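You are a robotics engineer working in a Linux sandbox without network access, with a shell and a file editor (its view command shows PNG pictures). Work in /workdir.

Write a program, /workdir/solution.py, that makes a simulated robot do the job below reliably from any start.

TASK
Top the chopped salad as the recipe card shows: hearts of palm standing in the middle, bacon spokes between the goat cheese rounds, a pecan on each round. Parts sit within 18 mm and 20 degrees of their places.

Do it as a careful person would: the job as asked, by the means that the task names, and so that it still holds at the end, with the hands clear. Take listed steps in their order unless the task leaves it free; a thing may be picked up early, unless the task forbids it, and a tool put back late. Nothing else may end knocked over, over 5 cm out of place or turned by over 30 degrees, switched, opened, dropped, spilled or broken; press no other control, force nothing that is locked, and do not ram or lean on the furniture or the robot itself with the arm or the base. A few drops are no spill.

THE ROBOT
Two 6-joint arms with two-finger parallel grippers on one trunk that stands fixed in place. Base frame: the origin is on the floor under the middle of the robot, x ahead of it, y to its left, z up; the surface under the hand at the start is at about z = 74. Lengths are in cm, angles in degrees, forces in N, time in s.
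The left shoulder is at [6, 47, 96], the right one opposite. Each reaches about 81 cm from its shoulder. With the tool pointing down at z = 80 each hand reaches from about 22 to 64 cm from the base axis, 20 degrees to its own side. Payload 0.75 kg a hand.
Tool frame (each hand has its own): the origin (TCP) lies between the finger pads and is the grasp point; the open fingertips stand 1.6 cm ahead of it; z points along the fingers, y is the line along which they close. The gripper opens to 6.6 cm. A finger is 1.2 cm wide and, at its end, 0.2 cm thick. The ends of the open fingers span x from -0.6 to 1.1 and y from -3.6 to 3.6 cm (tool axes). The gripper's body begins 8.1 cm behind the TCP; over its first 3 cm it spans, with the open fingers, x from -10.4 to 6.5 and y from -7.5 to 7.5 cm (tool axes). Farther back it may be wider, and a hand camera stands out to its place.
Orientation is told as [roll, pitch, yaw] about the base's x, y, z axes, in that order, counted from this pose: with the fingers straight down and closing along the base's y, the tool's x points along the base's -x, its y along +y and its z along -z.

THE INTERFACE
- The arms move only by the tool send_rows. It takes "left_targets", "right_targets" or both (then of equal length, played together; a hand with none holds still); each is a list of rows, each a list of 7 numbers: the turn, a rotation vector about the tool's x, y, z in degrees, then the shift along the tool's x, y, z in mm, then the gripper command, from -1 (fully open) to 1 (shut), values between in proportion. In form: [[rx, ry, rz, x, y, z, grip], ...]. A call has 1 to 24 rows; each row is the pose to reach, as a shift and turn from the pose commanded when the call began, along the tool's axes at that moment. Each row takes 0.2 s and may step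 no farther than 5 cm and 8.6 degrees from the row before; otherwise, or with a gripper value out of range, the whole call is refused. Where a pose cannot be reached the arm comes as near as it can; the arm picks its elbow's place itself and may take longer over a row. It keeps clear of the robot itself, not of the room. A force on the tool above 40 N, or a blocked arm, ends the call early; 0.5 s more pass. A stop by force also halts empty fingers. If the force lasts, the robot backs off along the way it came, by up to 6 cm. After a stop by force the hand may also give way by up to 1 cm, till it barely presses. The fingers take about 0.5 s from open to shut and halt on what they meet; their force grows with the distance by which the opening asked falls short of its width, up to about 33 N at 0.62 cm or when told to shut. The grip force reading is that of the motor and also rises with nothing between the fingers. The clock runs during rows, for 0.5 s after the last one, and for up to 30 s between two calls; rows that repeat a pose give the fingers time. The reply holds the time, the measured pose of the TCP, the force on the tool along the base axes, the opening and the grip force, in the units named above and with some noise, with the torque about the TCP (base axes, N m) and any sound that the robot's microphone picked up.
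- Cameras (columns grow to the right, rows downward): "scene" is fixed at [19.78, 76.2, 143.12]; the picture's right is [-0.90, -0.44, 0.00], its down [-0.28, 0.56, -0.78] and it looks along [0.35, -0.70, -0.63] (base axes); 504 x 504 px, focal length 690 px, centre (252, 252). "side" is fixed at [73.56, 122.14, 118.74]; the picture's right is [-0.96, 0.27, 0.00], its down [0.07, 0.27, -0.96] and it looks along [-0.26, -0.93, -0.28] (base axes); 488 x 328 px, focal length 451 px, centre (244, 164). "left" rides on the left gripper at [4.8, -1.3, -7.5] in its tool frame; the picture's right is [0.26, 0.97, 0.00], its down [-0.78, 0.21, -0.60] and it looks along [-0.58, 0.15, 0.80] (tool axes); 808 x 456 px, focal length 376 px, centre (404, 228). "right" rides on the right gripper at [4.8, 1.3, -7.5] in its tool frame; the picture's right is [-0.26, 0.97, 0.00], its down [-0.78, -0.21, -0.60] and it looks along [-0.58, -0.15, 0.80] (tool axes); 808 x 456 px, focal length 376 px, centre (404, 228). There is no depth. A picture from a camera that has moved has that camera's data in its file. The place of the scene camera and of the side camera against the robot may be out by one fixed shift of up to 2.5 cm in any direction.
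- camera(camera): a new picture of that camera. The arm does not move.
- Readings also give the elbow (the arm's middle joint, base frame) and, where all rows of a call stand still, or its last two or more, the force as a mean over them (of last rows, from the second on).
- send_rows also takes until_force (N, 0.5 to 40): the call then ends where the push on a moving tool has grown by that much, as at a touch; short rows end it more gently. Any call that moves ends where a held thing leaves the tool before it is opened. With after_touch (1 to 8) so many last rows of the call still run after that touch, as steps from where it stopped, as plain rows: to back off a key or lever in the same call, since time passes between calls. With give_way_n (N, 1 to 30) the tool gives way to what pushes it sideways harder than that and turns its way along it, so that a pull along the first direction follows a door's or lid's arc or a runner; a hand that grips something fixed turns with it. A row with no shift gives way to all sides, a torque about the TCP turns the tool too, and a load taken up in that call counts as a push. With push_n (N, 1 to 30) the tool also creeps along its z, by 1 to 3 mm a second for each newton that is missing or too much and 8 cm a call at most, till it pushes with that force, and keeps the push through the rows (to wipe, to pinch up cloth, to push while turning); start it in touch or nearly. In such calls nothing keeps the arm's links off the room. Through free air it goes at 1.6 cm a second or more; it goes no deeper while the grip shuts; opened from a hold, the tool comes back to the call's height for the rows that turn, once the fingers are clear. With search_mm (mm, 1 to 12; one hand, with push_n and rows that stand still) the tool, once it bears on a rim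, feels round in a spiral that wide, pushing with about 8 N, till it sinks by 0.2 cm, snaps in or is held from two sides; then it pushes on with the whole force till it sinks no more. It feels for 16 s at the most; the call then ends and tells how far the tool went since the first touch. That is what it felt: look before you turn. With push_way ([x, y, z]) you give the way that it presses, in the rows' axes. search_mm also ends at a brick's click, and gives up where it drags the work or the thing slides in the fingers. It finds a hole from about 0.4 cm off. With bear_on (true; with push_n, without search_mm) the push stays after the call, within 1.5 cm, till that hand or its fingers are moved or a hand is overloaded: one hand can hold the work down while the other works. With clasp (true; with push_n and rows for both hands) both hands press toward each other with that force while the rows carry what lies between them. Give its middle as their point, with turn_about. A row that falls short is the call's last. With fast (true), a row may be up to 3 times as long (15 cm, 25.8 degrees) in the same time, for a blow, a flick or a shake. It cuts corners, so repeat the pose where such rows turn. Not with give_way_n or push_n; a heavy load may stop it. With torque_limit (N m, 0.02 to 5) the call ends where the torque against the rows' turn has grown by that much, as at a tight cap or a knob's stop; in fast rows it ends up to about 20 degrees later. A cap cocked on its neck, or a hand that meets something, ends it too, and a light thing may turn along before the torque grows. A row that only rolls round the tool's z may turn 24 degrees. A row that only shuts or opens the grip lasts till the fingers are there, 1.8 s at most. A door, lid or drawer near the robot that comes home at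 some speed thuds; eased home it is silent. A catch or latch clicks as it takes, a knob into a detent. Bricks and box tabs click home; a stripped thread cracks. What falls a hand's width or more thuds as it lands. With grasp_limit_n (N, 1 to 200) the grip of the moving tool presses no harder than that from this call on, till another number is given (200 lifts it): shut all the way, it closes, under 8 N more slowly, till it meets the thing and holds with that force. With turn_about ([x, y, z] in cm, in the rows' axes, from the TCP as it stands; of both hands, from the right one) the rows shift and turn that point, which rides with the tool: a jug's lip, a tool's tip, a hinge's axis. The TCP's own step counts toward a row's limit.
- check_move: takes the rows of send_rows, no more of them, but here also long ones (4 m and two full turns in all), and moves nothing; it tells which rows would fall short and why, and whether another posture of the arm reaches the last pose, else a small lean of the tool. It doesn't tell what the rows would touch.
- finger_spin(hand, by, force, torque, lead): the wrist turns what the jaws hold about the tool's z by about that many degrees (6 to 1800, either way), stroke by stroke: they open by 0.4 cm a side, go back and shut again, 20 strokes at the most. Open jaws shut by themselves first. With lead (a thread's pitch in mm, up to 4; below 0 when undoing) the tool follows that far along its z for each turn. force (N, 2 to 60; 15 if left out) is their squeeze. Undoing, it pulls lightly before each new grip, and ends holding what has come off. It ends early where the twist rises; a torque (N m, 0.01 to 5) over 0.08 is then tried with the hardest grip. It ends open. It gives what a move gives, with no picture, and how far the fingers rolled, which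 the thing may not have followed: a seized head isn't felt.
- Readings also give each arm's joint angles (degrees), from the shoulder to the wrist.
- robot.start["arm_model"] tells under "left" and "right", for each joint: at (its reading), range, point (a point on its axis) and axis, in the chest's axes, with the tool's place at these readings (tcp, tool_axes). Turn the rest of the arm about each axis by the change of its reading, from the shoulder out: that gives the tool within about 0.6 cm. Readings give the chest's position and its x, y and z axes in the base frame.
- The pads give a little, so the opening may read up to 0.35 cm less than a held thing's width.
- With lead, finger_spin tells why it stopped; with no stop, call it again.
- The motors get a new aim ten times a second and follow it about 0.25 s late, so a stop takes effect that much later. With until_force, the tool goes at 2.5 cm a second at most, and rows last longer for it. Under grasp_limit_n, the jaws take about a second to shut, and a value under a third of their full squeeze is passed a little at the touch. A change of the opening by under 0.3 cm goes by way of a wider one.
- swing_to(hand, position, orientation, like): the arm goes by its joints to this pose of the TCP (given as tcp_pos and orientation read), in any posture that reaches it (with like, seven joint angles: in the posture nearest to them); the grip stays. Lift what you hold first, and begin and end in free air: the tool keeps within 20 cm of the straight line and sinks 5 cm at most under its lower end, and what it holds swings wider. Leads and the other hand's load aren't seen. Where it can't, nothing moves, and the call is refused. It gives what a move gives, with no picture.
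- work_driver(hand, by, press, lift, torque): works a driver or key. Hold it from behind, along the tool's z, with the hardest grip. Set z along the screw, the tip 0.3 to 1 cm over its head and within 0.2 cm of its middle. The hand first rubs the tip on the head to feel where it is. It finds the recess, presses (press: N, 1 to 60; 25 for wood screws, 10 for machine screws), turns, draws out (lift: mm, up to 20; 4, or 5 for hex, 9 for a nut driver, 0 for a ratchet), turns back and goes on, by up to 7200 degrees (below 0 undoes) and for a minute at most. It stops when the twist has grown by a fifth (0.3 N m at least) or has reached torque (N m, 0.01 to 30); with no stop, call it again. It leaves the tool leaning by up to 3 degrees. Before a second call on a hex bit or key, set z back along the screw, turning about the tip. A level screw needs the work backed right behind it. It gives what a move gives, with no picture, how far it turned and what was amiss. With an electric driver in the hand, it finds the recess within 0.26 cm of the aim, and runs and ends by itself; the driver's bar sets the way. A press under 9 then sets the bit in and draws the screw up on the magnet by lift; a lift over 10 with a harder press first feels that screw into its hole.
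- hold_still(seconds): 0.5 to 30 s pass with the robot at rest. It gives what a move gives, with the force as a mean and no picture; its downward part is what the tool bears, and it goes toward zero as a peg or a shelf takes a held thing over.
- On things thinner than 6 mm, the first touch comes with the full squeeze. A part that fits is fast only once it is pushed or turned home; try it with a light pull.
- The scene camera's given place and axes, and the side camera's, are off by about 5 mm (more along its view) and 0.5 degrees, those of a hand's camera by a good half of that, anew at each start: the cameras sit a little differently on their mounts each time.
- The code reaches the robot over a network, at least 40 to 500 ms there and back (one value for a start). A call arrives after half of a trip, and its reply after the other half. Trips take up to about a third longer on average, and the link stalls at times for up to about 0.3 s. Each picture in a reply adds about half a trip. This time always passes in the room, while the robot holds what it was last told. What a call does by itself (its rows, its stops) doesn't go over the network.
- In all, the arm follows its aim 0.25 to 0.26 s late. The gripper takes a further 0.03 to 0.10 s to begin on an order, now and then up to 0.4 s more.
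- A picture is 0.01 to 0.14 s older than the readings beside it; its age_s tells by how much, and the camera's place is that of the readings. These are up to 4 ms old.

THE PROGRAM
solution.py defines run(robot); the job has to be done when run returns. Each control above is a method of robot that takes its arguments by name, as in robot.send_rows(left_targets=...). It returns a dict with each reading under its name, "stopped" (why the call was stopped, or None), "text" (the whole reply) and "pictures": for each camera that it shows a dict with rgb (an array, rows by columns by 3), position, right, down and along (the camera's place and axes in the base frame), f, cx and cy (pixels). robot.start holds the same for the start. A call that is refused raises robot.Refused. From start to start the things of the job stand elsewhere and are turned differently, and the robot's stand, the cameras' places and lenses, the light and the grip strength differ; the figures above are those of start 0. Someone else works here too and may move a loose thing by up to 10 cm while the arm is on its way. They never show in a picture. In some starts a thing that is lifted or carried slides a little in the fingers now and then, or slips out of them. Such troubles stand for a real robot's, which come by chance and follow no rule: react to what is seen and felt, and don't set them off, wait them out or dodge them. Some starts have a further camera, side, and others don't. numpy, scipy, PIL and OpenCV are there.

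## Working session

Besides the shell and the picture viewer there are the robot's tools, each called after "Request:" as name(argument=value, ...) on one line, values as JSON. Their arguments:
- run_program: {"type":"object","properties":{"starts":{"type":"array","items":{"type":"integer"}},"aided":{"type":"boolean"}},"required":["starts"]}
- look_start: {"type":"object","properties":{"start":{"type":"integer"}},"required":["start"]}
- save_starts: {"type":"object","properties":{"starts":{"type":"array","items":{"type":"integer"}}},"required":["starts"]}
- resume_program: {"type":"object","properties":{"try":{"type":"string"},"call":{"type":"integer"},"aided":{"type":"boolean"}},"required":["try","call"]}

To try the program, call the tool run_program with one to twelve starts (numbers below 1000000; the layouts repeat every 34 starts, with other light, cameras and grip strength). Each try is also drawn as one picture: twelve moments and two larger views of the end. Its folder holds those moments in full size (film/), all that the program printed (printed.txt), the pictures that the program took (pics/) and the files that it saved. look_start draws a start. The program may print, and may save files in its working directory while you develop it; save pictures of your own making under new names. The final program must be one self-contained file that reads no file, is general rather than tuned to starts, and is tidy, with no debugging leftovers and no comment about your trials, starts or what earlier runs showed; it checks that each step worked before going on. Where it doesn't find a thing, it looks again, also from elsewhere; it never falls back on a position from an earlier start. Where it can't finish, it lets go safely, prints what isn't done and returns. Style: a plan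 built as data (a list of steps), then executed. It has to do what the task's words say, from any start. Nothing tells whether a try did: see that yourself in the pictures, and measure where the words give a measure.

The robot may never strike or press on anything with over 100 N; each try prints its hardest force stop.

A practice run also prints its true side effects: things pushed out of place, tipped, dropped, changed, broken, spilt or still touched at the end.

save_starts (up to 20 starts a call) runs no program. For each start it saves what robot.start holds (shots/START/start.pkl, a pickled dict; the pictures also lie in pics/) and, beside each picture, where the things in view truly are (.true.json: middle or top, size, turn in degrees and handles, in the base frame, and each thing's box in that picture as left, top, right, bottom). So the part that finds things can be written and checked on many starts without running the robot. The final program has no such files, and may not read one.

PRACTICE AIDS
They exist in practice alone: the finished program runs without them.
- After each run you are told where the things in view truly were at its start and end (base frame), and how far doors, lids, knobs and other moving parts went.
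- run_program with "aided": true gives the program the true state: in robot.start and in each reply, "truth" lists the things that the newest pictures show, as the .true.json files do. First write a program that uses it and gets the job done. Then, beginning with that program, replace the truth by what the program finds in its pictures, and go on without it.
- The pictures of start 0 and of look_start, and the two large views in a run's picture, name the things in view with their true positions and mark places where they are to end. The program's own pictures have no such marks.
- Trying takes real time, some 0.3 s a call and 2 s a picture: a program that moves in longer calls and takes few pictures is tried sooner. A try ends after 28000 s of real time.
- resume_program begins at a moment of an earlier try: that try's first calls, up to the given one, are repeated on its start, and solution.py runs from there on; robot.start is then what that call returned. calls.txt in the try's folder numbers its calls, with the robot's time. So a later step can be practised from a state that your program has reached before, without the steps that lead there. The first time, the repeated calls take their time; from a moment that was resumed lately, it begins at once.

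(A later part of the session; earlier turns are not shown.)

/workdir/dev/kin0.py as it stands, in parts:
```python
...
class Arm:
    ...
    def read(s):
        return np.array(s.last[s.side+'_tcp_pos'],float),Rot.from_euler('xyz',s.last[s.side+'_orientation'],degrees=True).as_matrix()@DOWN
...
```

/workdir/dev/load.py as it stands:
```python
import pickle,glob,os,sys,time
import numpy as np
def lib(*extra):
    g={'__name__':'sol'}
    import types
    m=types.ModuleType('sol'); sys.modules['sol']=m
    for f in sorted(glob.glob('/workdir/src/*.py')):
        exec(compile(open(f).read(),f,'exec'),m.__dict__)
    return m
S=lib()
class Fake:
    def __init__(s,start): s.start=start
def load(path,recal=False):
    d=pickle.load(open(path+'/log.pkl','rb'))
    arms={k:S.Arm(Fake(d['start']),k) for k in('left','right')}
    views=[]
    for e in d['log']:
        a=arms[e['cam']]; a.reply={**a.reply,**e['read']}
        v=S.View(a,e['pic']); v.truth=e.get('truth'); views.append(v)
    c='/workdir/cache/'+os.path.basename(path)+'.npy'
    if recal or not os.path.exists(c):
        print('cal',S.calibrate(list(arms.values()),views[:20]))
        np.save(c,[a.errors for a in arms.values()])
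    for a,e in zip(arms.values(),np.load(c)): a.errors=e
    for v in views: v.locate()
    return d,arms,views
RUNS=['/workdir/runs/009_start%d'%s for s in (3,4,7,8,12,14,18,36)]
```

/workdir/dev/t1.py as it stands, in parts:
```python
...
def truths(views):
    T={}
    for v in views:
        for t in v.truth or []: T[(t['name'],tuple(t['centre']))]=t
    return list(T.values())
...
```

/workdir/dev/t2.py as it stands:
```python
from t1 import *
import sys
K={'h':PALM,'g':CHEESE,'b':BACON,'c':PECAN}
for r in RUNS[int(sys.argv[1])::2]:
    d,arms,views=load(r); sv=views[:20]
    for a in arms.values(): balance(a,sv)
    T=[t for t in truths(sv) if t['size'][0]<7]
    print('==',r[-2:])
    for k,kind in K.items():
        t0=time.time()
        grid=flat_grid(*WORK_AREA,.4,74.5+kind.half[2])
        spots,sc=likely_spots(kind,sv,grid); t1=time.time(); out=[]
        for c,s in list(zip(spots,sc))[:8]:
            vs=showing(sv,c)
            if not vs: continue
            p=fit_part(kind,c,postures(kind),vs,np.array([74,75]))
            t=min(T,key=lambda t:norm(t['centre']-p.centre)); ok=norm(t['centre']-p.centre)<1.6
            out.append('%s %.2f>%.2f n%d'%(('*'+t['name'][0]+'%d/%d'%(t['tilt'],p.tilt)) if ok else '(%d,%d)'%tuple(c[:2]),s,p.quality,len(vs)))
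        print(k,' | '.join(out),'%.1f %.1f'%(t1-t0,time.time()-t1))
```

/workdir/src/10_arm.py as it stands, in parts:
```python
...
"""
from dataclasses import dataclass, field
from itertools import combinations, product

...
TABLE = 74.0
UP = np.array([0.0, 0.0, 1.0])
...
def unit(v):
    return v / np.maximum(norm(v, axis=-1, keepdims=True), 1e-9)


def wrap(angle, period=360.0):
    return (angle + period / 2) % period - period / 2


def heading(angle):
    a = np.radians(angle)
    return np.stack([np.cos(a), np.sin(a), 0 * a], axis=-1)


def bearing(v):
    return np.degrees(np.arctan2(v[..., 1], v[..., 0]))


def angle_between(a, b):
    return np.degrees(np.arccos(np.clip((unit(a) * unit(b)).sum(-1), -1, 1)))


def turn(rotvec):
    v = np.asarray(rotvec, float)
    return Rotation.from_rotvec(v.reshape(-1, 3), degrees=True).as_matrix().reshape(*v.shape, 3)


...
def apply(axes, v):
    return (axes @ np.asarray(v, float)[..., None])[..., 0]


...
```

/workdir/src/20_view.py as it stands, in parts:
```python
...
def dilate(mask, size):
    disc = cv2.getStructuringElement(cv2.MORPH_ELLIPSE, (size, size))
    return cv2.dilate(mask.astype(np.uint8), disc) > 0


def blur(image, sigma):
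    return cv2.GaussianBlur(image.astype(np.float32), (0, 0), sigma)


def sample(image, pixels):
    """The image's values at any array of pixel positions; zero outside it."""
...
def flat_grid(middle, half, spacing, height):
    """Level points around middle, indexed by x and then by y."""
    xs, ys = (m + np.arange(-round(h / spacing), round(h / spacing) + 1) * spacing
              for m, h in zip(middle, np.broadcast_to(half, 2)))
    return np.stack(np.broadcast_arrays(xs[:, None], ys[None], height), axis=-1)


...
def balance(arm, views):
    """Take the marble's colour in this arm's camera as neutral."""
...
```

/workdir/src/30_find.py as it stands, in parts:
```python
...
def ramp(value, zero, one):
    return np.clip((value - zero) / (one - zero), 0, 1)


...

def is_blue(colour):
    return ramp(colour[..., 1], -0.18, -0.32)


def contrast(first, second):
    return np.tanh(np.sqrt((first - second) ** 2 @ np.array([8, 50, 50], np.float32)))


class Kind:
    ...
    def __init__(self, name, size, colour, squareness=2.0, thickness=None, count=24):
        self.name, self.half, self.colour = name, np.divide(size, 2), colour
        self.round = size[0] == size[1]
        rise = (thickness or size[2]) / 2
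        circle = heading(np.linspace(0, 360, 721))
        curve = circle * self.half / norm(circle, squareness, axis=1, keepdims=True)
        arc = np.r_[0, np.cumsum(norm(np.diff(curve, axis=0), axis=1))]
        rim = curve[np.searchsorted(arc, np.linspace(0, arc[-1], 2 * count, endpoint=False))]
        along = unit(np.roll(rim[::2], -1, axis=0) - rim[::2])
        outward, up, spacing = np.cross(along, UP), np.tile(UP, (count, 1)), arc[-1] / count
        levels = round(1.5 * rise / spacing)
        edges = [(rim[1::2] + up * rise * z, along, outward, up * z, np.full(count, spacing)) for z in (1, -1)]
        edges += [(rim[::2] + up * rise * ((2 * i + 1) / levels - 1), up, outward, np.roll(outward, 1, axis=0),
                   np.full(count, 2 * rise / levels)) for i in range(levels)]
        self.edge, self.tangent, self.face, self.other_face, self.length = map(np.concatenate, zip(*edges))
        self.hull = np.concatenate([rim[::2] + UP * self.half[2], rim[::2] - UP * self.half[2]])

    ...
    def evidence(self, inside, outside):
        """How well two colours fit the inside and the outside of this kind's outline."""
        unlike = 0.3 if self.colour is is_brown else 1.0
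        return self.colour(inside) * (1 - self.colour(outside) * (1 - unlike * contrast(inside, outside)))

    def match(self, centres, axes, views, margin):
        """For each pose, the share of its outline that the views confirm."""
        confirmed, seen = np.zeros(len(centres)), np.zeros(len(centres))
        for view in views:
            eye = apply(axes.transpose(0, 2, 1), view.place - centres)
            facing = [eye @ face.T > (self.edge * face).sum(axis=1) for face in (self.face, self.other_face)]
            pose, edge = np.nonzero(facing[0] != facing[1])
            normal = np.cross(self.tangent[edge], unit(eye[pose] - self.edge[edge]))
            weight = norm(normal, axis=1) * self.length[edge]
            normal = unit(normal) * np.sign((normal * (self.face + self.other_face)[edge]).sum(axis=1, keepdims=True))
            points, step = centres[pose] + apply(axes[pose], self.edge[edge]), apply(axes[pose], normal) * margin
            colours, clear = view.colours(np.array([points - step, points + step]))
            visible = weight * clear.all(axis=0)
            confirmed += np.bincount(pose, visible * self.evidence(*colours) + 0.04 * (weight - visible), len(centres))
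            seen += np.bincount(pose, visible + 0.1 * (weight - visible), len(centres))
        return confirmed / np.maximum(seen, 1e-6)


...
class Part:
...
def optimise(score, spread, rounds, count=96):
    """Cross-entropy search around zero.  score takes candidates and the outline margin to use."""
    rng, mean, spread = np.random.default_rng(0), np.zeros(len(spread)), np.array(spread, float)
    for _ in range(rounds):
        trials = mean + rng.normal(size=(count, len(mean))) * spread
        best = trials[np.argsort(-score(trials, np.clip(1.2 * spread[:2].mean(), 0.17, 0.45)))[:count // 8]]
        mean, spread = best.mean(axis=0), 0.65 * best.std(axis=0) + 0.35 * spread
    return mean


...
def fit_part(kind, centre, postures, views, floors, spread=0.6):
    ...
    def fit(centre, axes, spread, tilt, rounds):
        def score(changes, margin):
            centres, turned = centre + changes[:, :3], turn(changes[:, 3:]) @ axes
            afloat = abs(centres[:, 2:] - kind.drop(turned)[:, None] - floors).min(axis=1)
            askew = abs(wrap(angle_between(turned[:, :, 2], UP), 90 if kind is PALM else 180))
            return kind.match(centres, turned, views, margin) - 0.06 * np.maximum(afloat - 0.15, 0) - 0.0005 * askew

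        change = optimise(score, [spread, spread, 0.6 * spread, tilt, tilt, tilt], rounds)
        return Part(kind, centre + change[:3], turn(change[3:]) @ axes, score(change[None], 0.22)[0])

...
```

View /workdir/dev/m1.png

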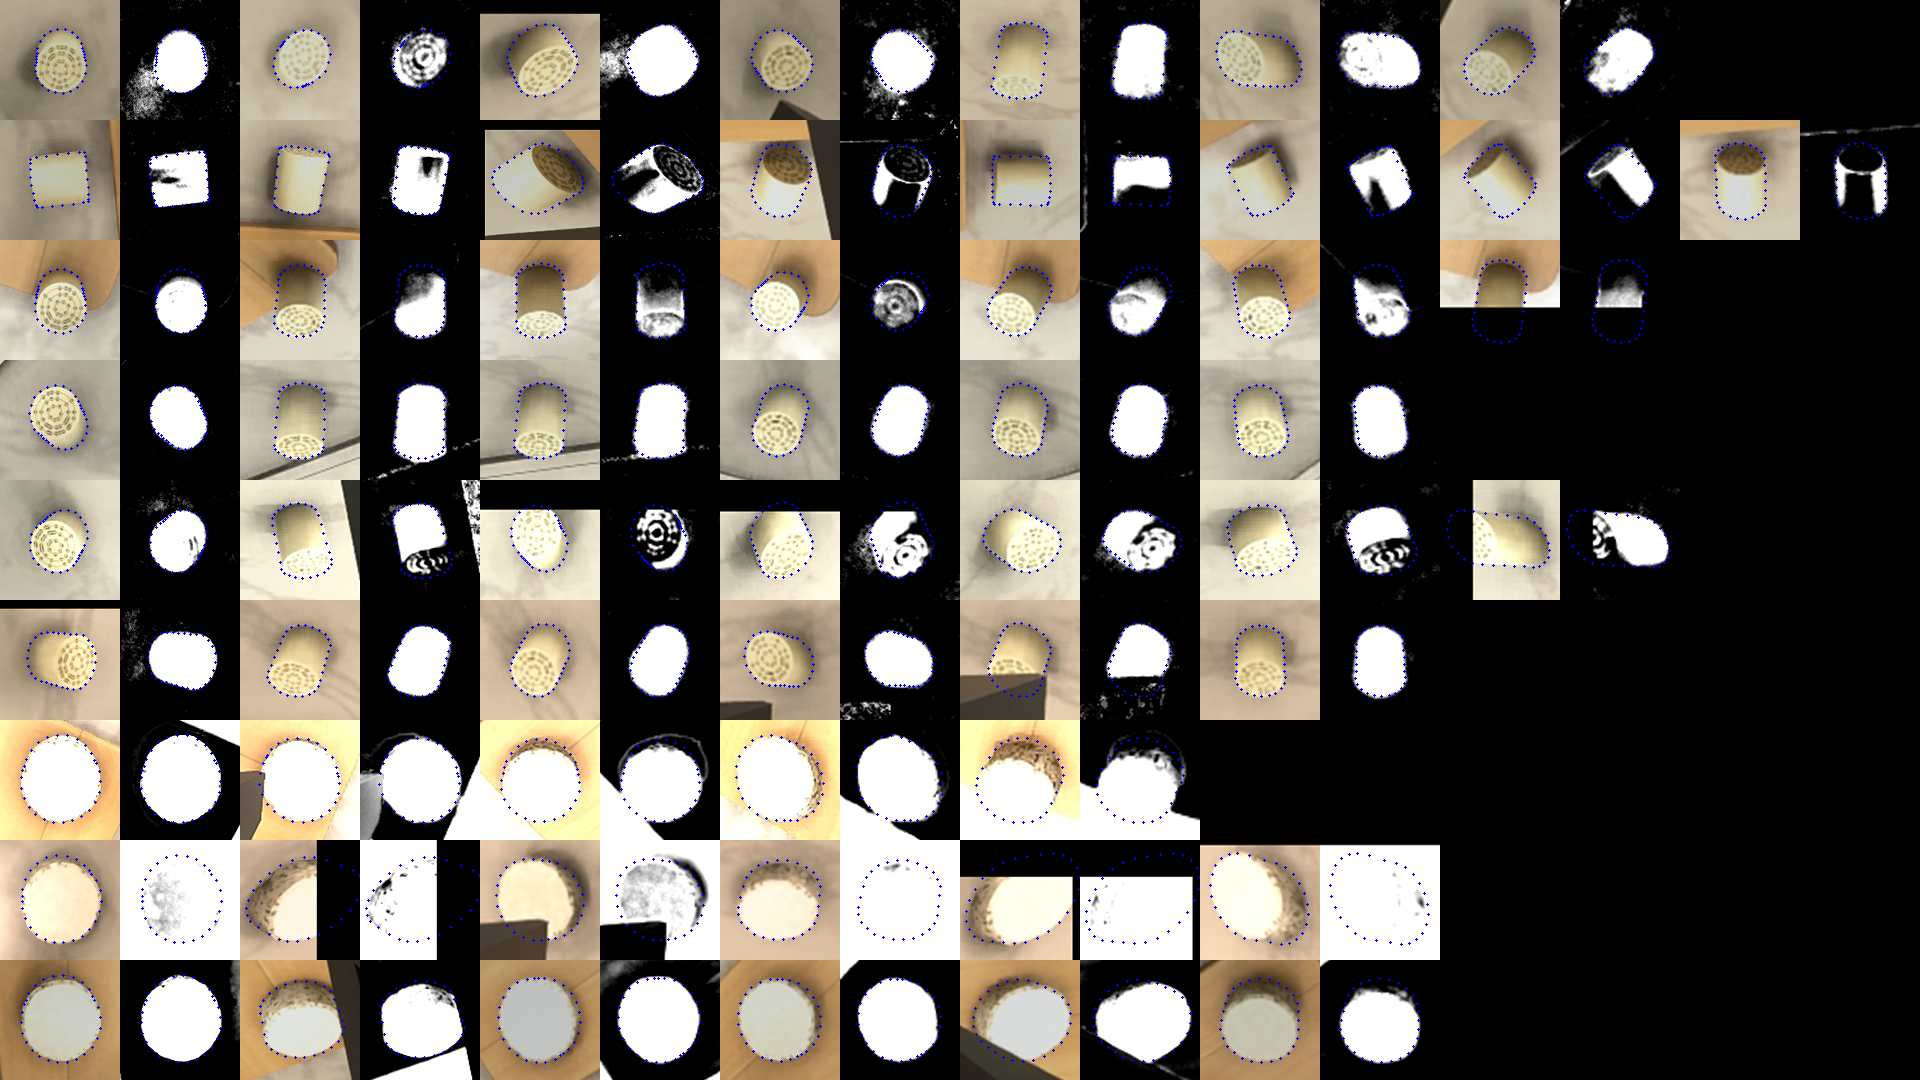

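```bash
cd /workdir; python3 - <<'E'
s=open('src/30_find.py').read()
s=s.replace('''def is_blue(colour):''','''def is_pale(colour):
    lime = colour[..., 1] - colour[..., 2]
    return ramp(lime, -0.2, -0.1) * ramp(lime, 0.34, 0.24) * ramp(colour[..., 2], 0.3, 0.2) * ramp(colour[..., 0], -1.4, -1.0)


def is_blue(colour):''')
s=s.replace('''        unlike = 0.3 if self.colour is is_brown else 1.0
        return self.colour(inside) * (1 - self.colour(outside) * (1 - unlike * contrast(inside, outside)))
''','''        own, foreign = self.colour(inside), 1 - self.colour(outside)
        if self.colour is is_brown:
            return own * foreign * (0.6 + 0.4 * contrast(inside, outside))
        return 0.3 * own * foreign + 0.7 * contrast(inside, outside) * is_pale(inside) * (0.7 + 0.3 * own)
''')
s=s.replace('''np.nonzero(facing[0] != facing[1])''','''np.nonzero((facing[0] != facing[1]) | (facing[0] & self.crease))''')
s=s.replace('''        self.hull =''','''        self.crease = self.round & (self.other_face[:, 2] != 0)
        self.hull =''')
s=s.replace("np.clip(1.2 * spread[:2].mean(), 0.17, 0.45)","np.clip(1.2 * spread[:2].mean(), 0.12, 0.45)")
s=s.replace("score(change[None], 0.22)","score(change[None], 0.17)")
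open('src/30_find.py','w').write(s)
E
cd dev; export OMP_NUM_THREADS=1 OPENBLAS_NUM_THREADS=1; sed -i "s/\[:8\]:/[:8 if k in 'hg' else 0]:/" t2.py; time (python3 t2.py 0 >o1.txt & python3 t2.py 1 > o2.txt; wait); cat o1.txt o2.txt | grep -v '^[bc]'
```

```text
== t3
h *h0/5 0.67>0.60 n4 | *h90/96 0.62>0.61 n4 | *h0/2 0.62>0.65 n5 | *g21/75 0.50>0.40 n5 | (79,17) 0.47>0.43 n4 | (48,10) 0.42>0.33 n3 | (55,16) 0.38>0.35 n2 | *g0/102 0.37>0.33 n4 0.7 4.9
g *g0/3 0.85>0.86 n4 | *g0/5 0.80>0.86 n4 | *h0/18 0.62>0.35 n4 | *g21/22 0.59>0.56 n4 | *h90/18 0.57>0.35 n4 | (47,10) 0.57>0.39 n3 | (64,15) 0.46>0.35 n4 | (67,13) 0.46>0.29 n3 0.7 2.3
== t7
h *h0/3 0.71>0.68 n3 | *h0/1 0.59>0.63 n4 | *h0/2 0.58>0.53 n5 | (77,18) 0.48>0.46 n5 | *g0/93 0.39>0.33 n5 | (48,12) 0.36>0.34 n3 | *g0/8 0.36>0.29 n4 | *g0/85 0.36>0.31 n4 0.8 5.9
g *g0/2 0.87>0.87 n5 | *g0/1 0.85>0.87 n5 | *g0/1 0.83>0.80 n5 | *h0/22 0.57>0.35 n4 | (40,6) 0.50>0.46 n2 | (48,13) 0.48>0.38 n3 | (59,-41) 0.48>0.29 n5 | (51,-10) 0.47>0.32 n4 0.7 2.7
== 12
h *h90/91 0.66>0.62 n5 | *h0/0 0.57>0.45 n5 | *h0/9 0.55>0.58 n5 | (77,16) 0.51>0.43 n5 | (48,21) 0.51>0.36 n5 | (55,16) 0.41>0.34 n3 | *g0/17 0.40>0.37 n4 | (46,9) 0.38>0.32 n2 0.8 6.2
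g *g0/0 0.84>0.87 n5 | *g0/2 0.76>0.87 n3 | *g0/2 0.60>0.60 n5 | *h90/6 0.54>0.34 n5 | (41,36) 0.53>0.30 n5 | (53,18) 0.51>0.36 n3 | (51,18) 0.51>0.37 n3 | (46,10) 0.50>0.43 n2 0.8 2.6
== 18
h *h0/2 0.71>0.69 n4 | *h90/89 0.62>0.74 n4 | (79,11) 0.49>0.45 n4 | *h0/0 0.49>0.54 n4 | (51,6) 0.39>0.31 n3 | *g0/84 0.38>0.37 n3 | *g0/11 0.36>0.32 n5 | *g0/76 0.36>0.36 n3 0.8 5.8
g *g0/1 0.85>0.87 n5 | *g0/1 0.82>0.86 n3 | *g0/2 0.81>0.88 n3 | (47,8) 0.57>0.34 n3 | *h90/19 0.54>0.34 n4 | (53,-33) 0.52>0.29 n4 | (43,0) 0.49>0.36 n2 | (54,-18) 0.47>0.34 n3 0.8 2.2
== t4
h *h0/1 0.59>0.65 n5 | *h0/3 0.57>0.54 n4 | *h0/4 0.45>0.58 n4 | *g0/78 0.42>0.43 n4 | *g0/88 0.41>0.40 n3 | (54,10) 0.40>0.31 n3 | *g0/82 0.38>0.40 n3 | (46,4) 0.35>0.34 n3 0.7 4.6
g *g0/31 0.81>0.93 n3 | *g0/29 0.80>0.88 n2 | *g0/38 0.77>0.83 n3 | (46,4) 0.52>0.37 n3 | (59,-35) 0.47>0.26 n3 | (43,-40) 0.47>0.29 n5 | (54,11) 0.46>0.34 n3 | (57,-12) 0.44>0.33 n4 0.6 1.9
== t8
h *h0/3 0.54>0.63 n3 | *h0/3 0.53>0.58 n2 | *h90/86 0.52>0.72 n2 | (77,12) 0.49>0.49 n3 | (56,23) 0.45>0.36 n3 | (51,42) 0.43>0.37 n4 | (37,37) 0.43>0.28 n5 | (49,38) 0.42>0.32 n4 0.8 4.7
g *g0/0 0.85>0.86 n5 | *g0/1 0.83>0.86 n4 | *g0/3 0.73>0.76 n4 | (59,27) 0.55>0.39 n5 | (47,-10) 0.48>0.37 n3 | (45,10) 0.46>0.36 n2 | (51,13) 0.45>0.35 n5 | (47,-13) 0.45>0.26 n3 0.7 2.4
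== 14
h *h0/3 0.64>0.72 n3 | *g32/80 0.61>0.48 n4 | *h0/1 0.60>0.65 n4 | *h0/1 0.58>0.66 n3 | (78,15) 0.49>0.47 n4 | (51,16) 0.45>0.29 n5 | (47,23) 0.44>0.34 n5 | (43,10) 0.41>0.39 n1 0.8 5.4
g *g0/2 0.86>0.88 n5 | *g0/1 0.81>0.87 n3 | *g32/6 0.70>0.67 n3 | (55,20) 0.61>0.40 n3 | *h0/11 0.50>0.31 n4 | (51,16) 0.49>0.37 n5 | *h0/10 0.49>0.32 n4 | (49,20) 0.49>0.35 n3 0.7 2.4
== 36
h *h0/2 0.70>0.71 n5 | *h0/1 0.66>0.76 n3 | *h0/2 0.51>0.64 n3 | *g0/77 0.49>0.44 n4 | *g0/15 0.47>0.40 n4 | (51,18) 0.46>0.37 n3 | (78,24) 0.45>0.50 n3 | *g0/83 0.44>0.40 n4 0.8 5.8
g *g0/3 0.82>0.88 n3 | *g0/4 0.81>0.84 n4 | *h0/14 0.53>0.38 n5 | (59,-22) 0.51>0.39 n3 | (49,20) 0.51>0.32 n5 | (57,21) 0.50>0.30 n3 | (51,18) 0.49>0.45 n3 | *g0/1 0.48>0.54 n4 0.8 2.4
real	0m54.866s
user	1m41.002s
sys	0m1.468s
```

```bash
cd /workdir; cat > src/30_find.py <<'E'
# ---------------------------------------------------------------- finding things

BOARD_HALF = np.array([11.5, 8.5, 0.5])
BOARD_TOP, RIM_TOP, SALAD_TOP = 75.0, 76.2, 76.8
PLATE_RADIUS, SALAD_RADIUS, BLUE_RADIUS = 13.5, 10.6, 13.0
WORK_AREA = ((49.5, 0), (29.5, 59))        # middle and half size of the table's free part

# The diced tomato as the card shows it, in the plate's frame: it tells how the plate is turned.
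TOMATOES = np.array([[6.2, -6.3], [5.4, -2.6], [4.4, 1.9], [3.7, -1.9], [2.2, 2.4], [1.7, -2.0], [0, 8.8], [0.1, 3.4],
                     [-1.9, 2.9], [-2.3, 3.3], [-1.0, -8.4], [-4.1, 7.9], [-5.4, 7.9], [-5.5, 5.7], [-5.0, 4.3],
                     [-4.4, 1.4], [-6.2, 2.1], [-7.8, 2.8]])


def ramp(value, zero, one):
    return np.clip((value - zero) / (one - zero), 0, 1)


def is_brown(colour):
    return ramp(colour[..., 2], 0.12, 0.26)


def is_cream(colour):
    lime = colour[..., 1] - colour[..., 2]
    return ramp(lime, 0.02, 0.07) * ramp(lime, 0.32, 0.22) * ramp(colour[..., 2], 0.14, 0.07)


def is_white(colour):
    lime = colour[..., 1] - colour[..., 2]
    return ramp(abs(lime), 0.17, 0.09) * ramp(colour[..., 2], 0.14, 0.07) * ramp(colour[..., 0], -1.0, -0.6)


def is_pale(colour):
    lime = colour[..., 1] - colour[..., 2]
    return ramp(abs(lime - 0.07), 0.27, 0.17) * ramp(colour[..., 2], 0.3, 0.2) * ramp(colour[..., 0], -1.4, -1.0)


def is_blue(colour):
    return ramp(colour[..., 1], -0.18, -0.32)


def contrast(first, second):
    return np.tanh(np.sqrt((first - second) ** 2 @ np.array([8, 50, 50], np.float32)))


@dataclass(eq=False)
class Kind:
    """A kind of part.  Its outline is that of a prism over a superellipse."""
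    name: str
    size: tuple
    colour: object          # how much a colour looks like it
    squareness: float       # the superellipse's exponent
    thickness: float        # the prism's height
    sharpness: float        # how closely the prism follows the real outline
    doubt: float            # the outline match below which it isn't there

    def __post_init__(self):
        self.half, self.round = np.divide(self.size, 2), self.size[0] == self.size[1]
        circle = heading(np.linspace(0, 360, 721))
        curve = circle * self.half / norm(circle, self.squareness, axis=1, keepdims=True)
        arc = np.r_[0, np.cumsum(norm(np.diff(curve, axis=0), axis=1))]
        count = 4 * round(arc[-1] / 1.7)
        rim = curve[np.searchsorted(arc, np.linspace(0, arc[-1], 2 * count, endpoint=False))]
        along = unit(np.roll(rim[::2], -1, axis=0) - rim[::2])
        outward, up, spacing = np.cross(along, UP), np.tile(UP, (count, 1)), arc[-1] / count
        levels = int(0.8 * self.thickness / spacing)
        edges = [(rim[1::2] + up * z * self.thickness / 2, along, outward, up * z, np.full(count, spacing)) for z in (1, -1)]
        edges += [(rim[::2] + up * self.thickness * ((i + 0.5) / levels - 0.5), up, outward, np.roll(outward, 1, axis=0),
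                   np.full(count, self.thickness / levels)) for i in range(levels)]
        self.edge, self.tangent, self.face, self.other_face, self.length = map(np.concatenate, zip(*edges))
        self.crease = self.round & (self.other_face[:, 2] != 0)
        self.hull = np.concatenate([rim[::2] + UP * self.half[2], rim[::2] - UP * self.half[2]])

    def depth(self, axes):
        """How far the lowest point lies below the centre."""
        return (axes[..., 2, :] @ self.hull.T).max(axis=-1)

    def evidence(self, inside, outside):
        """How well two colours fit the inside and the outside of this kind's outline."""
        own, foreign, step = self.colour(inside), 1 - self.colour(outside), contrast(inside, outside)
        if self.colour is is_brown:
            return own * foreign * (0.6 + 0.4 * step)
        return 0.3 * own * foreign + 0.7 * step * is_pale(inside) * (0.7 + 0.3 * own)

    def match(self, centres, axes, views, margin=0.0):
        """For each pose, the share of its outline that the views confirm."""
        confirmed, seen = np.zeros(len(centres)), np.zeros(len(centres))
        for view in views:
            eye = apply(axes.transpose(0, 2, 1), view.place - centres)
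            front, other_front = (eye @ face.T > (self.edge * face).sum(axis=1) for face in (self.face, self.other_face))
            pose, edge = np.nonzero((front != other_front) | (front & self.crease))
            normal = np.cross(self.tangent[edge], unit(eye[pose] - self.edge[edge]))
            weight = norm(normal, axis=1) * self.length[edge] * 20 / norm(eye[pose], axis=1)
            normal = unit(normal) * np.sign((normal * (self.face + self.other_face)[edge]).sum(axis=1, keepdims=True))
            points = centres[pose] + apply(axes[pose], self.edge[edge])
            step = apply(axes[pose], normal) * max(margin, self.sharpness)
            colours, clear = view.colours(np.array([points - step, points + step]))
            shown = weight * clear.all(axis=0)
            confirmed += np.bincount(pose, shown * self.evidence(*colours) + 0.1 * self.doubt * (weight - shown), len(centres))
            seen += np.bincount(pose, shown + 0.1 * (weight - shown), len(centres))
        return confirmed / np.maximum(seen, 1e-6)


PALM = Kind("heart of palm", (2.4, 2.4, 2.6), is_cream, squareness=2, thickness=2.6, sharpness=0.14, doubt=0.42)
CHEESE = Kind("goat cheese round", (3.8, 3.8, 1.6), is_white, squareness=2, thickness=1.6, sharpness=0.15, doubt=0.42)
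BACON = Kind("bacon strip", (6.2, 2.1, 1.0), is_brown, squareness=12, thickness=0.2, sharpness=0.25, doubt=0.58)
PECAN = Kind("pecan", (3.6, 2.1, 0.9), is_brown, squareness=2.6, thickness=0.4, sharpness=0.15, doubt=0.62)
KINDS = (PALM, CHEESE, BACON, PECAN)


@dataclass(eq=False)
class Part:
    """A part's pose: x along it, z up; a bacon strip has its fat edge at +y."""
    kind: Kind
    centre: np.ndarray
    axes: np.ndarray
    quality: float = 0.0

    @property
    def tilt(self):
        return float(angle_between(self.axes[:, 2], UP))

    @property
    def merit(self):
        return (self.quality - self.kind.doubt) * self.kind.half[0]

    @property
    def hull(self):
        return self.centre + self.kind.hull @ self.axes.T

    def overlaps(self, other):
        return any((abs((a.centre - b.centre) @ b.axes) < b.kind.half + [0.6, 0.6, 0.1]).all()
                   for a, b in ((self, other), (other, self)))


def optimise(score, spread, rounds, count=96):
    """Cross-entropy search around zero.  score takes the trials and how coarsely to judge them."""
    rng, mean, spread = np.random.default_rng(0), np.zeros(len(spread)), np.array(spread, float)
    for _ in range(rounds):
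        trials = mean + rng.normal(size=(count, len(mean))) * spread
        best = trials[np.argsort(-score(trials, min(1.2 * spread[:2].mean(), 0.45)))[:count // 8]]
        mean, spread = best.mean(axis=0), 0.65 * best.std(axis=0) + 0.35 * spread
    return mean


def refine(part, views, floors, spread, rounds):
    """Shift and turn a part, resting on one of the floors, till its outline fits best."""
    def score(changes, margin):
        centres, axes = part.centre + changes[:, :3], turn(changes[:, 3:]) @ part.axes
        afloat = abs((centres[:, 2] - part.kind.depth(axes))[:, None] - floors).min(axis=1)
        return part.kind.match(centres, axes, views, margin) - 0.08 * np.maximum(afloat - 0.2, 0)

    change = optimise(score, spread, rounds)
    return Part(part.kind, part.centre + change[:3], turn(change[3:]) @ part.axes, score(change[None], 0.0)[0])


def fit_part(kind, centre, views, floors):
    """The pose near centre that the views confirm best: level if possible, else leaning."""
    def best(parts):
        return max(parts, key=lambda part: part.quality)

    level = [np.eye(3)] if kind.round else [turn(UP * yaw) for yaw in (0, 45, 90, 135)]
    if kind is PALM:
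        level += [turn(UP * yaw) @ turn([90, 0, 0]) for yaw in (0, 60, 120)]
    part = best(refine(Part(kind, centre, axes), views, floors, [0.7, 0.7, 0.5, 0, 0, 18], 4) for axes in level)
    part = refine(part, views, floors, [0.25, 0.25, 0.25, 0, 0, 8], 6)
    if part.quality > 0.7 * kind.doubt:
        tilts = turn(heading(np.arange(0, 360, 90.0) + bearing(part.axes[:, 0])) * 28)
        leaning = best(refine(Part(kind, part.centre, tilt @ part.axes), views, floors, [0.25] * 3 + [10, 10, 6], 3) for tilt in tilts)
        leaning = refine(leaning, views, floors, [0.15] * 3 + [8, 8, 4], 7)
        gain = leaning.quality - part.quality
        if gain > (0.02 if len(floors) > 1 else 0.1) and angle_between(leaning.axes[:, 2], part.axes[:, 2]) > 9:
            part = leaning
    if part.axes[2, 2] < 0:
        part.axes = part.axes * [1, -1, -1]
    if kind is BACON and fat_side(part, views) < 0:
        part.axes = part.axes * [-1, -1, 1]
    return part


def fat_side(part, views):
    """Positive if a bacon strip is paler along its +y edge."""
    lines = part.centre + flat_grid((0, 0), (2.4, 0.8), 0.2, 0.0)[:, [0, 1, -2, -1]] @ part.axes.T
    total = 0.0
    for view in views:
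        colours, clear = view.colours(lines)
        paleness = (colours @ [0.3, 1, -1]) * (is_brown(colours) > 0.3)
        total += (paleness @ [-1, -1, 1, 1])[clear.all(axis=1)].sum() / norm(view.place - part.centre)
    return total


def showing(views, point, count=5):
    """The nearest views that show a point."""
    return sorted((view for view in views if view.colours(point)[1] and view.depth(point) < 48),
                  key=lambda view: norm(view.place - point))[:count]


def likely_spots(kind, views, grid):
    """Points of a grid of centres where the views show a blob of this kind, the best first."""
    ring = heading(np.arange(0, 360, 45.0))[:, :2]
    total, weights = np.zeros(grid.shape[:2]), np.zeros(grid.shape[:2])
    for view in views:
        shown = view.colours(grid)[1] & (norm(grid - view.place, axis=-1) < 48)
        centres, around = grid[shown][:, None], ring @ view.axes[:, :2].T
        inner, _ = view.colours(centres + around * 0.5 * kind.half[1])
        outer, clear = view.colours(centres + around * (kind.half[1] + 0.9))
        weight = clear * ramp(norm(centres - view.place, axis=2), 55, 20)
        total[shown] += (kind.evidence(inner, outer) * kind.colour(inner) * weight).mean(axis=1)
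        weights[shown] += weight.mean(axis=1)
    score = blur(total / (weights + 0.3), 1.0)
    peaks = (score >= cv2.dilate(score, np.ones((7, 7)))) & (score > 0.22)
    return grid[peaks][np.argsort(-score[peaks])]


def overhead(views, grid, layer):
    """The mean of layer(colours) over the views that show each point of a level grid."""
    total, weights = 0.0, 0.0
    for view in views:
        colours, clear = view.colours(grid)
        weight = ~dilate(~clear, 5) * ramp(norm(grid - view.place, axis=-1), 62, 25)
        total, weights = total + layer(colours) * weight, weights + weight
    return total / (weights + 0.05)


def best_spot(image, kernel):
    response = cv2.filter2D(image.astype(np.float32), -1, np.float32(kernel / kernel.sum()), borderType=cv2.BORDER_CONSTANT)
    spot = np.unravel_index(np.argmax(response), response.shape)
    return response[spot], spot


def find_plate(views):
    """The middle of the salad's top and the plate's axes, or None."""
    middle, half = WORK_AREA
    for spacing in (0.5, 0.1):
        grid = flat_grid(middle, half, spacing, RIM_TOP)
        radius = norm(flat_grid((0, 0), 14.5, spacing, 0.0), axis=-1)
        share, spot = best_spot(overhead(views, grid, is_blue), np.exp(-((radius - BLUE_RADIUS) / 0.45) ** 2))
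        middle, half = grid[spot][:2], 15.5
    red = blur(overhead(views, flat_grid(middle, 11, 0.1, SALAD_TOP), is_brown), 1.5)
    specks = blur(np.maximum(red - cv2.morphologyEx(red, cv2.MORPH_OPEN, np.ones((11, 11))), 0), 2.5)
    yaws = np.arange(0, 360, 1.0)
    spots = (turn(UP * yaws[:, None])[:, :2, :2] @ TOMATOES.T).transpose(0, 2, 1)
    fit = np.sqrt(sample(specks, spots[..., ::-1] / 0.1 + 110)).mean(axis=1)
    yaw = yaws[np.argmax(fit)]
    if share < 0.2 or fit.max() < 1.15 * fit[abs(wrap(yaws - yaw)) > 15].max():
        return None
    return np.r_[middle, SALAD_TOP], turn(UP * yaw)


def find_boards(views):
    """The corners of the two prep boards, one on each side, from their edges."""
    def steepness(colours):
        return sum(contrast(np.roll(colours, 1, axis), np.roll(colours, -1, axis)) for axis in (0, 1))

    grid = flat_grid(*WORK_AREA, 0.25, BOARD_TOP - 0.1)
    edges = np.minimum(overhead(views, grid, steepness), 0.7)
    edges, window, boards = edges - blur(edges, 3), flat_grid((0, 0), 14.5, 0.25, 0.0), []
    for side in (1, -1):
        fits = []
        for yaw in np.arange(0, 180, 2.0):
            outline = (abs(window @ turn(UP * yaw)) - BOARD_HALF)[..., :2].max(axis=-1)
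            fits.append((*best_spot(edges * (grid[..., 1] * side > -2), np.exp(-(outline / 0.3) ** 2)), yaw))
        _, spot, yaw = max(fits)
        boards.append(grid[spot] * [1, 1, 0] + UP * (BOARD_TOP - BOARD_HALF[2])
                      + np.array(list(product((-1, 1), repeat=3))) * BOARD_HALF @ turn(UP * yaw).T)
    return boards


class Relief:
    """A height map of the table and of what stands on it."""
    SPACING, MIDDLE, HALF = 0.2, (50, 0), (45, 75)
    GRID = flat_grid(MIDDLE, HALF, SPACING, 0.0)

    def __init__(self, hulls):
        self.heights = np.full(self.GRID.shape[:2], TABLE, np.float32)
        for hull in sorted(hulls, key=lambda hull: hull[:, 2].max()):
            outline = cv2.convexHull(np.round(self.pixels(hull) * 16).astype(np.int32))
            cv2.fillConvexPoly(self.heights, outline, float(hull[:, 2].max()), shift=4)

    def pixels(self, points):
        return (points[..., :2] - self.MIDDLE + self.HALF)[..., ::-1] / self.SPACING

    def widened(self, margin):
        size, wider = 2 * round(margin / self.SPACING) + 1, copy(self)
        wider.heights = cv2.dilate(self.heights, cv2.getStructuringElement(cv2.MORPH_ELLIPSE, (size, size)))
        return wider

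    def at(self, points):
        column, row = np.moveaxis(np.round(self.pixels(points)).astype(int), -1, 0)
        return self.heights[row.clip(0, self.heights.shape[0] - 1), column.clip(0, self.heights.shape[1] - 1)]


class Scene:
    """What the pictures have shown of the plate, the boards and the parts."""

    def __init__(self, plate, boards):
        (self.middle, self.axes), self.boards, self.parts = plate, boards, []

    def relief(self, *without):
        circle = heading(np.arange(0, 360, 7.5))
        plate = [self.middle + circle * SALAD_RADIUS, self.middle + circle * PLATE_RADIUS + UP * (RIM_TOP - SALAD_TOP)]
        return Relief(plate + self.boards + [part.hull for part in self.parts if part not in without])

    def fit(self, kind, centre, views, *without):
        """The part of this kind near centre; its merit tells whether it is there at all."""
        floors = np.unique(self.relief(*without).at(flat_grid(centre[:2], kind.half[0] + 0.6, 0.5, 0.0)))
        return fit_part(kind, centre, showing(views, centre), floors)

    def search(self, kinds, views, area=WORK_AREA, tries=8):
        """Parts of these kinds that the views show and that aren't known yet, the surest first."""
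        grid, fits, found = flat_grid(*area, 0.4, 0.0), [], []
        grid[..., 2] = np.maximum(self.relief().at(grid), (TABLE + BOARD_TOP) / 2)
        for kind in kinds:
            spots = likely_spots(kind, views, grid + UP * kind.half[2])
            fresh = (spot for spot in spots if (abs(spot[:2] - WORK_AREA[0]) < WORK_AREA[1]).all() and showing(views, spot)
                     and not any(norm((spot - part.centre)[:2]) < part.kind.half[1] and part.kind.colour is kind.colour
                                 for part in self.parts + [fit for fit in fits if fit.merit > 0.4]))
            for spot in islice(fresh, tries):
                fits.append(self.fit(kind, spot, views))
        for fit in sorted(fits, key=lambda part: -part.merit):
            if fit.merit > 0 and not any(fit.overlaps(part) for part in self.parts + found):
                found.append(fit)
        return found
E
sed -i 's/^from dataclasses import dataclass, field/from copy import copy\nfrom dataclasses import dataclass/; s/^from itertools import combinations, product/from itertools import combinations, islice, product/' src/10_arm.py
cat > dev/t4.py <<'E'
from t1 import *
import sys
for r in RUNS[int(sys.argv[1])::2]:
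    d,arms,views=load(r); sv=views[:20]
    for a in arms.values(): balance(a,sv)
    T=[t for t in truths(sv) if t['size'][0]<7]; t0=time.time()
    sc=Scene(find_plate(sv),find_boards(sv)); t1=time.time()
    found=sc.search(KINDS,sv)
    print('==',r[-2:],'%.1f %.1f'%(t1-t0,time.time()-t1))
    for kind in KINDS:
        out=[]
        for p in found:
            if p.kind is not kind: continue
            t=min(T,key=lambda t:norm(t['centre']-p.centre)); ok=norm(t['centre']-p.centre)<1.6
            s='%s %.2f'%(('*'+t['name'][0]+'%d/%d'%(t['tilt'],p.tilt)) if ok else '(%d,%d)'%tuple(p.centre[:2]),p.quality)
            if ok:
                s+=' z%.1f'%(p.centre[2]-t['centre'][2])
                if not kind.round: s+=' y%d'%wrap(bearing(p.axes[:,0])-t['yaw'],360 if kind is BACON else 180)
                vs=showing(views,p.centre); q=sc.fit(kind,p.centre,vs); s+=' [%d %.2f]'%(q.tilt,q.quality)
            out.append(s)
        print(kind.name[0],' | '.join(out))
E
cd dev; export OMP_NUM_THREADS=1 OPENBLAS_NUM_THREADS=1; time (python3 t4.py 0 >o1.txt & python3 t4.py 1 > o2.txt; wait); cat o1.txt o2.txt
```

```text
== t3 4.3 27.9
h *h0/0 0.61 z-0.1 [0 0.64] | *h90/89 0.58 z0.0 [89 0.69] | *h0/0 0.56 z-0.1 [0 0.72]
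g *g0/0 0.86 z0.0 [0 0.88] | *g0/0 0.84 z0.1 [0 0.89] | *g21/22 0.56 z0.0 [22 0.66]
b *b0/0 0.98 z0.0 y1 [0 0.97] | *b0/0 0.95 z-0.0 y0 [0 0.92] | *b0/9 0.93 z0.0 y0 [0 0.94]
p *c0/0 1.00 z-0.1 y1 [0 0.99] | *c0/0 0.98 z-0.1 y0 [0 0.95] | *c0/0 0.98 z-0.1 y-2 [0 0.99]
== t7 3.9 24.6
h *h0/0 0.65 z0.1 [0 0.69] | *h0/0 0.61 z-0.1 [0 0.66] | *h0/0 0.50 z-0.1 [0 0.58]
g *g0/0 0.87 z-0.0 [0 0.85] | *g0/0 0.85 z0.1 [0 0.88] | *g0/0 0.80 z-0.0 [0 0.82]
b *b0/0 0.99 z-0.2 y1 [0 0.99] | *b0/0 0.96 z-0.1 y1 [0 0.97] | *b0/0 0.91 z-0.2 y0 [0 0.94]
p *c0/0 0.99 z-0.1 y0 [0 1.00] | *c50/49 0.99 z-0.0 y0 [53 0.90] | *c0/0 0.98 z-0.1 y0 [0 0.99]
== 12 3.8 29.5
h *h90/89 0.58 z-0.0 [89 0.71] | *h0/0 0.53 z-0.0 [0 0.60] | *h0/0 0.43 z0.0 [0 0.58]
g *g0/0 0.86 z-0.1 [0 0.78] | *g0/0 0.85 z-0.0 [0 0.89] | *g0/0 0.60 z-0.1 [0 0.63]
b *b0/0 0.98 z0.0 y0 [0 0.98] | *b0/0 0.95 z-0.1 y1 [0 0.95] | *b0/12 0.91 z0.1 y0 [0 0.84]
p *c0/0 0.97 z-0.1 y0 [0 1.00] | *c0/0 0.96 z-0.1 y0 [0 0.97] | *c0/0 0.91 z-0.1 y0 [0 1.00]
== 18 3.8 25.8
h *h90/89 0.72 z-0.0 [89 0.77] | *h0/0 0.65 z-0.0 [0 0.67] | *h0/0 0.54 z-0.0 [0 0.58]
g *g0/0 0.90 z0.1 [0 0.91] | *g0/0 0.86 z-0.0 [0 0.88] | *g0/0 0.84 z0.1 [0 0.84]
b *b10/18 0.97 z-0.0 y0 [0 0.96] | *b0/0 0.87 z0.6 y0 [0 0.96] | *b11/0 0.69 z-0.1 y1 [12 0.94]
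p *c0/0 1.00 z-0.1 y0 [0 1.00] | *c0/0 0.98 z-0.1 y0 [0 1.00] | *c0/0 0.96 z-0.1 y-2 [0 0.99]
== t4 4.3 23.3
h *h0/0 0.62 z-0.0 [0 0.66] | *h0/0 0.53 z-0.1 [0 0.32] | *h0/0 0.51 z-0.0 [0 0.60]
g *g0/28 0.94 z-0.2 [21 0.91] | *g0/0 0.84 z-0.0 [0 0.80] | *g0/0 0.79 z0.0 [0 0.76]
b *b0/0 0.97 z-0.2 y2 [0 0.93] | *b28/23 0.83 z0.1 y0 [23 0.87] | *b31/25 0.81 z0.0 y-1 [26 0.88]
p *c0/0 1.00 z-0.1 y0 [0 0.99] | *c0/0 0.97 z-0.1 y0 [0 0.98] | *c0/0 0.93 z-0.2 y0 [0 0.94]
== t8 3.8 25.8
h *h90/89 0.70 z-0.0 [89 0.66] | *h0/0 0.59 z-0.0 [0 0.62] | *h0/0 0.55 z-0.0 [0 0.62]
g *g0/0 0.85 z-0.0 [0 0.92] | *g0/0 0.85 z0.1 [0 0.86] | *g0/0 0.76 z-0.1 [0 0.83]
b *b0/0 0.96 z-0.0 y2 [0 0.96] | *b0/0 0.95 z0.1 y2 [0 0.94] | *b0/0 0.93 z-0.1 y0 [0 0.94]
p *c0/0 1.00 z-0.1 y0 [0 0.99] | *c0/0 0.99 z-0.1 y-1 [0 0.99] | *c40/38 0.96 z-0.0 y-6 [37 0.98]
== 14 3.9 26.3
h *h0/0 0.71 z0.1 [0 0.74] | *h0/0 0.65 z-0.0 [0 0.76] | *h0/0 0.64 z0.0 [0 0.71]
g *g0/0 0.87 z0.0 [0 0.94] | *g0/0 0.87 z-0.1 [0 0.89] | *g32/33 0.75 z0.1 [34 0.73]
b *b0/0 0.97 z-0.1 y1 [0 0.93] | *b0/0 0.96 z-0.0 y1 [0 0.94] | *b0/0 0.94 z-0.0 y0 [0 0.94]
p *c0/0 0.99 z-0.1 y3 [0 0.99] | *c0/0 0.94 z-0.2 y0 [0 0.95]
== 36 4.5 28.2
h *h0/0 0.73 z-0.1 [0 0.73] | *h0/0 0.69 z-0.0 [0 0.74] | *h0/0 0.62 z-0.0 [0 0.66]
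g *g0/0 0.88 z0.1 [0 0.87] | *g0/0 0.81 z0.1 [0 0.81] | *g0/0 0.53 z-0.1 [0 0.53]
b *b0/0 0.98 z-0.1 y1 [0 0.97] | *b0/0 0.97 z-0.1 y2 [0 0.97] | *b18/18 0.97 z-0.1 y1 [17 0.97]
p *c0/0 1.00 z-0.1 y0 [0 1.00] | *c0/0 0.99 z-0.1 y0 [0 1.00] | *c0/0 0.99 z-0.0 y-1 [0 0.99]
real	3m9.105s
user	5m41.217s
sys	0m2.173s
```

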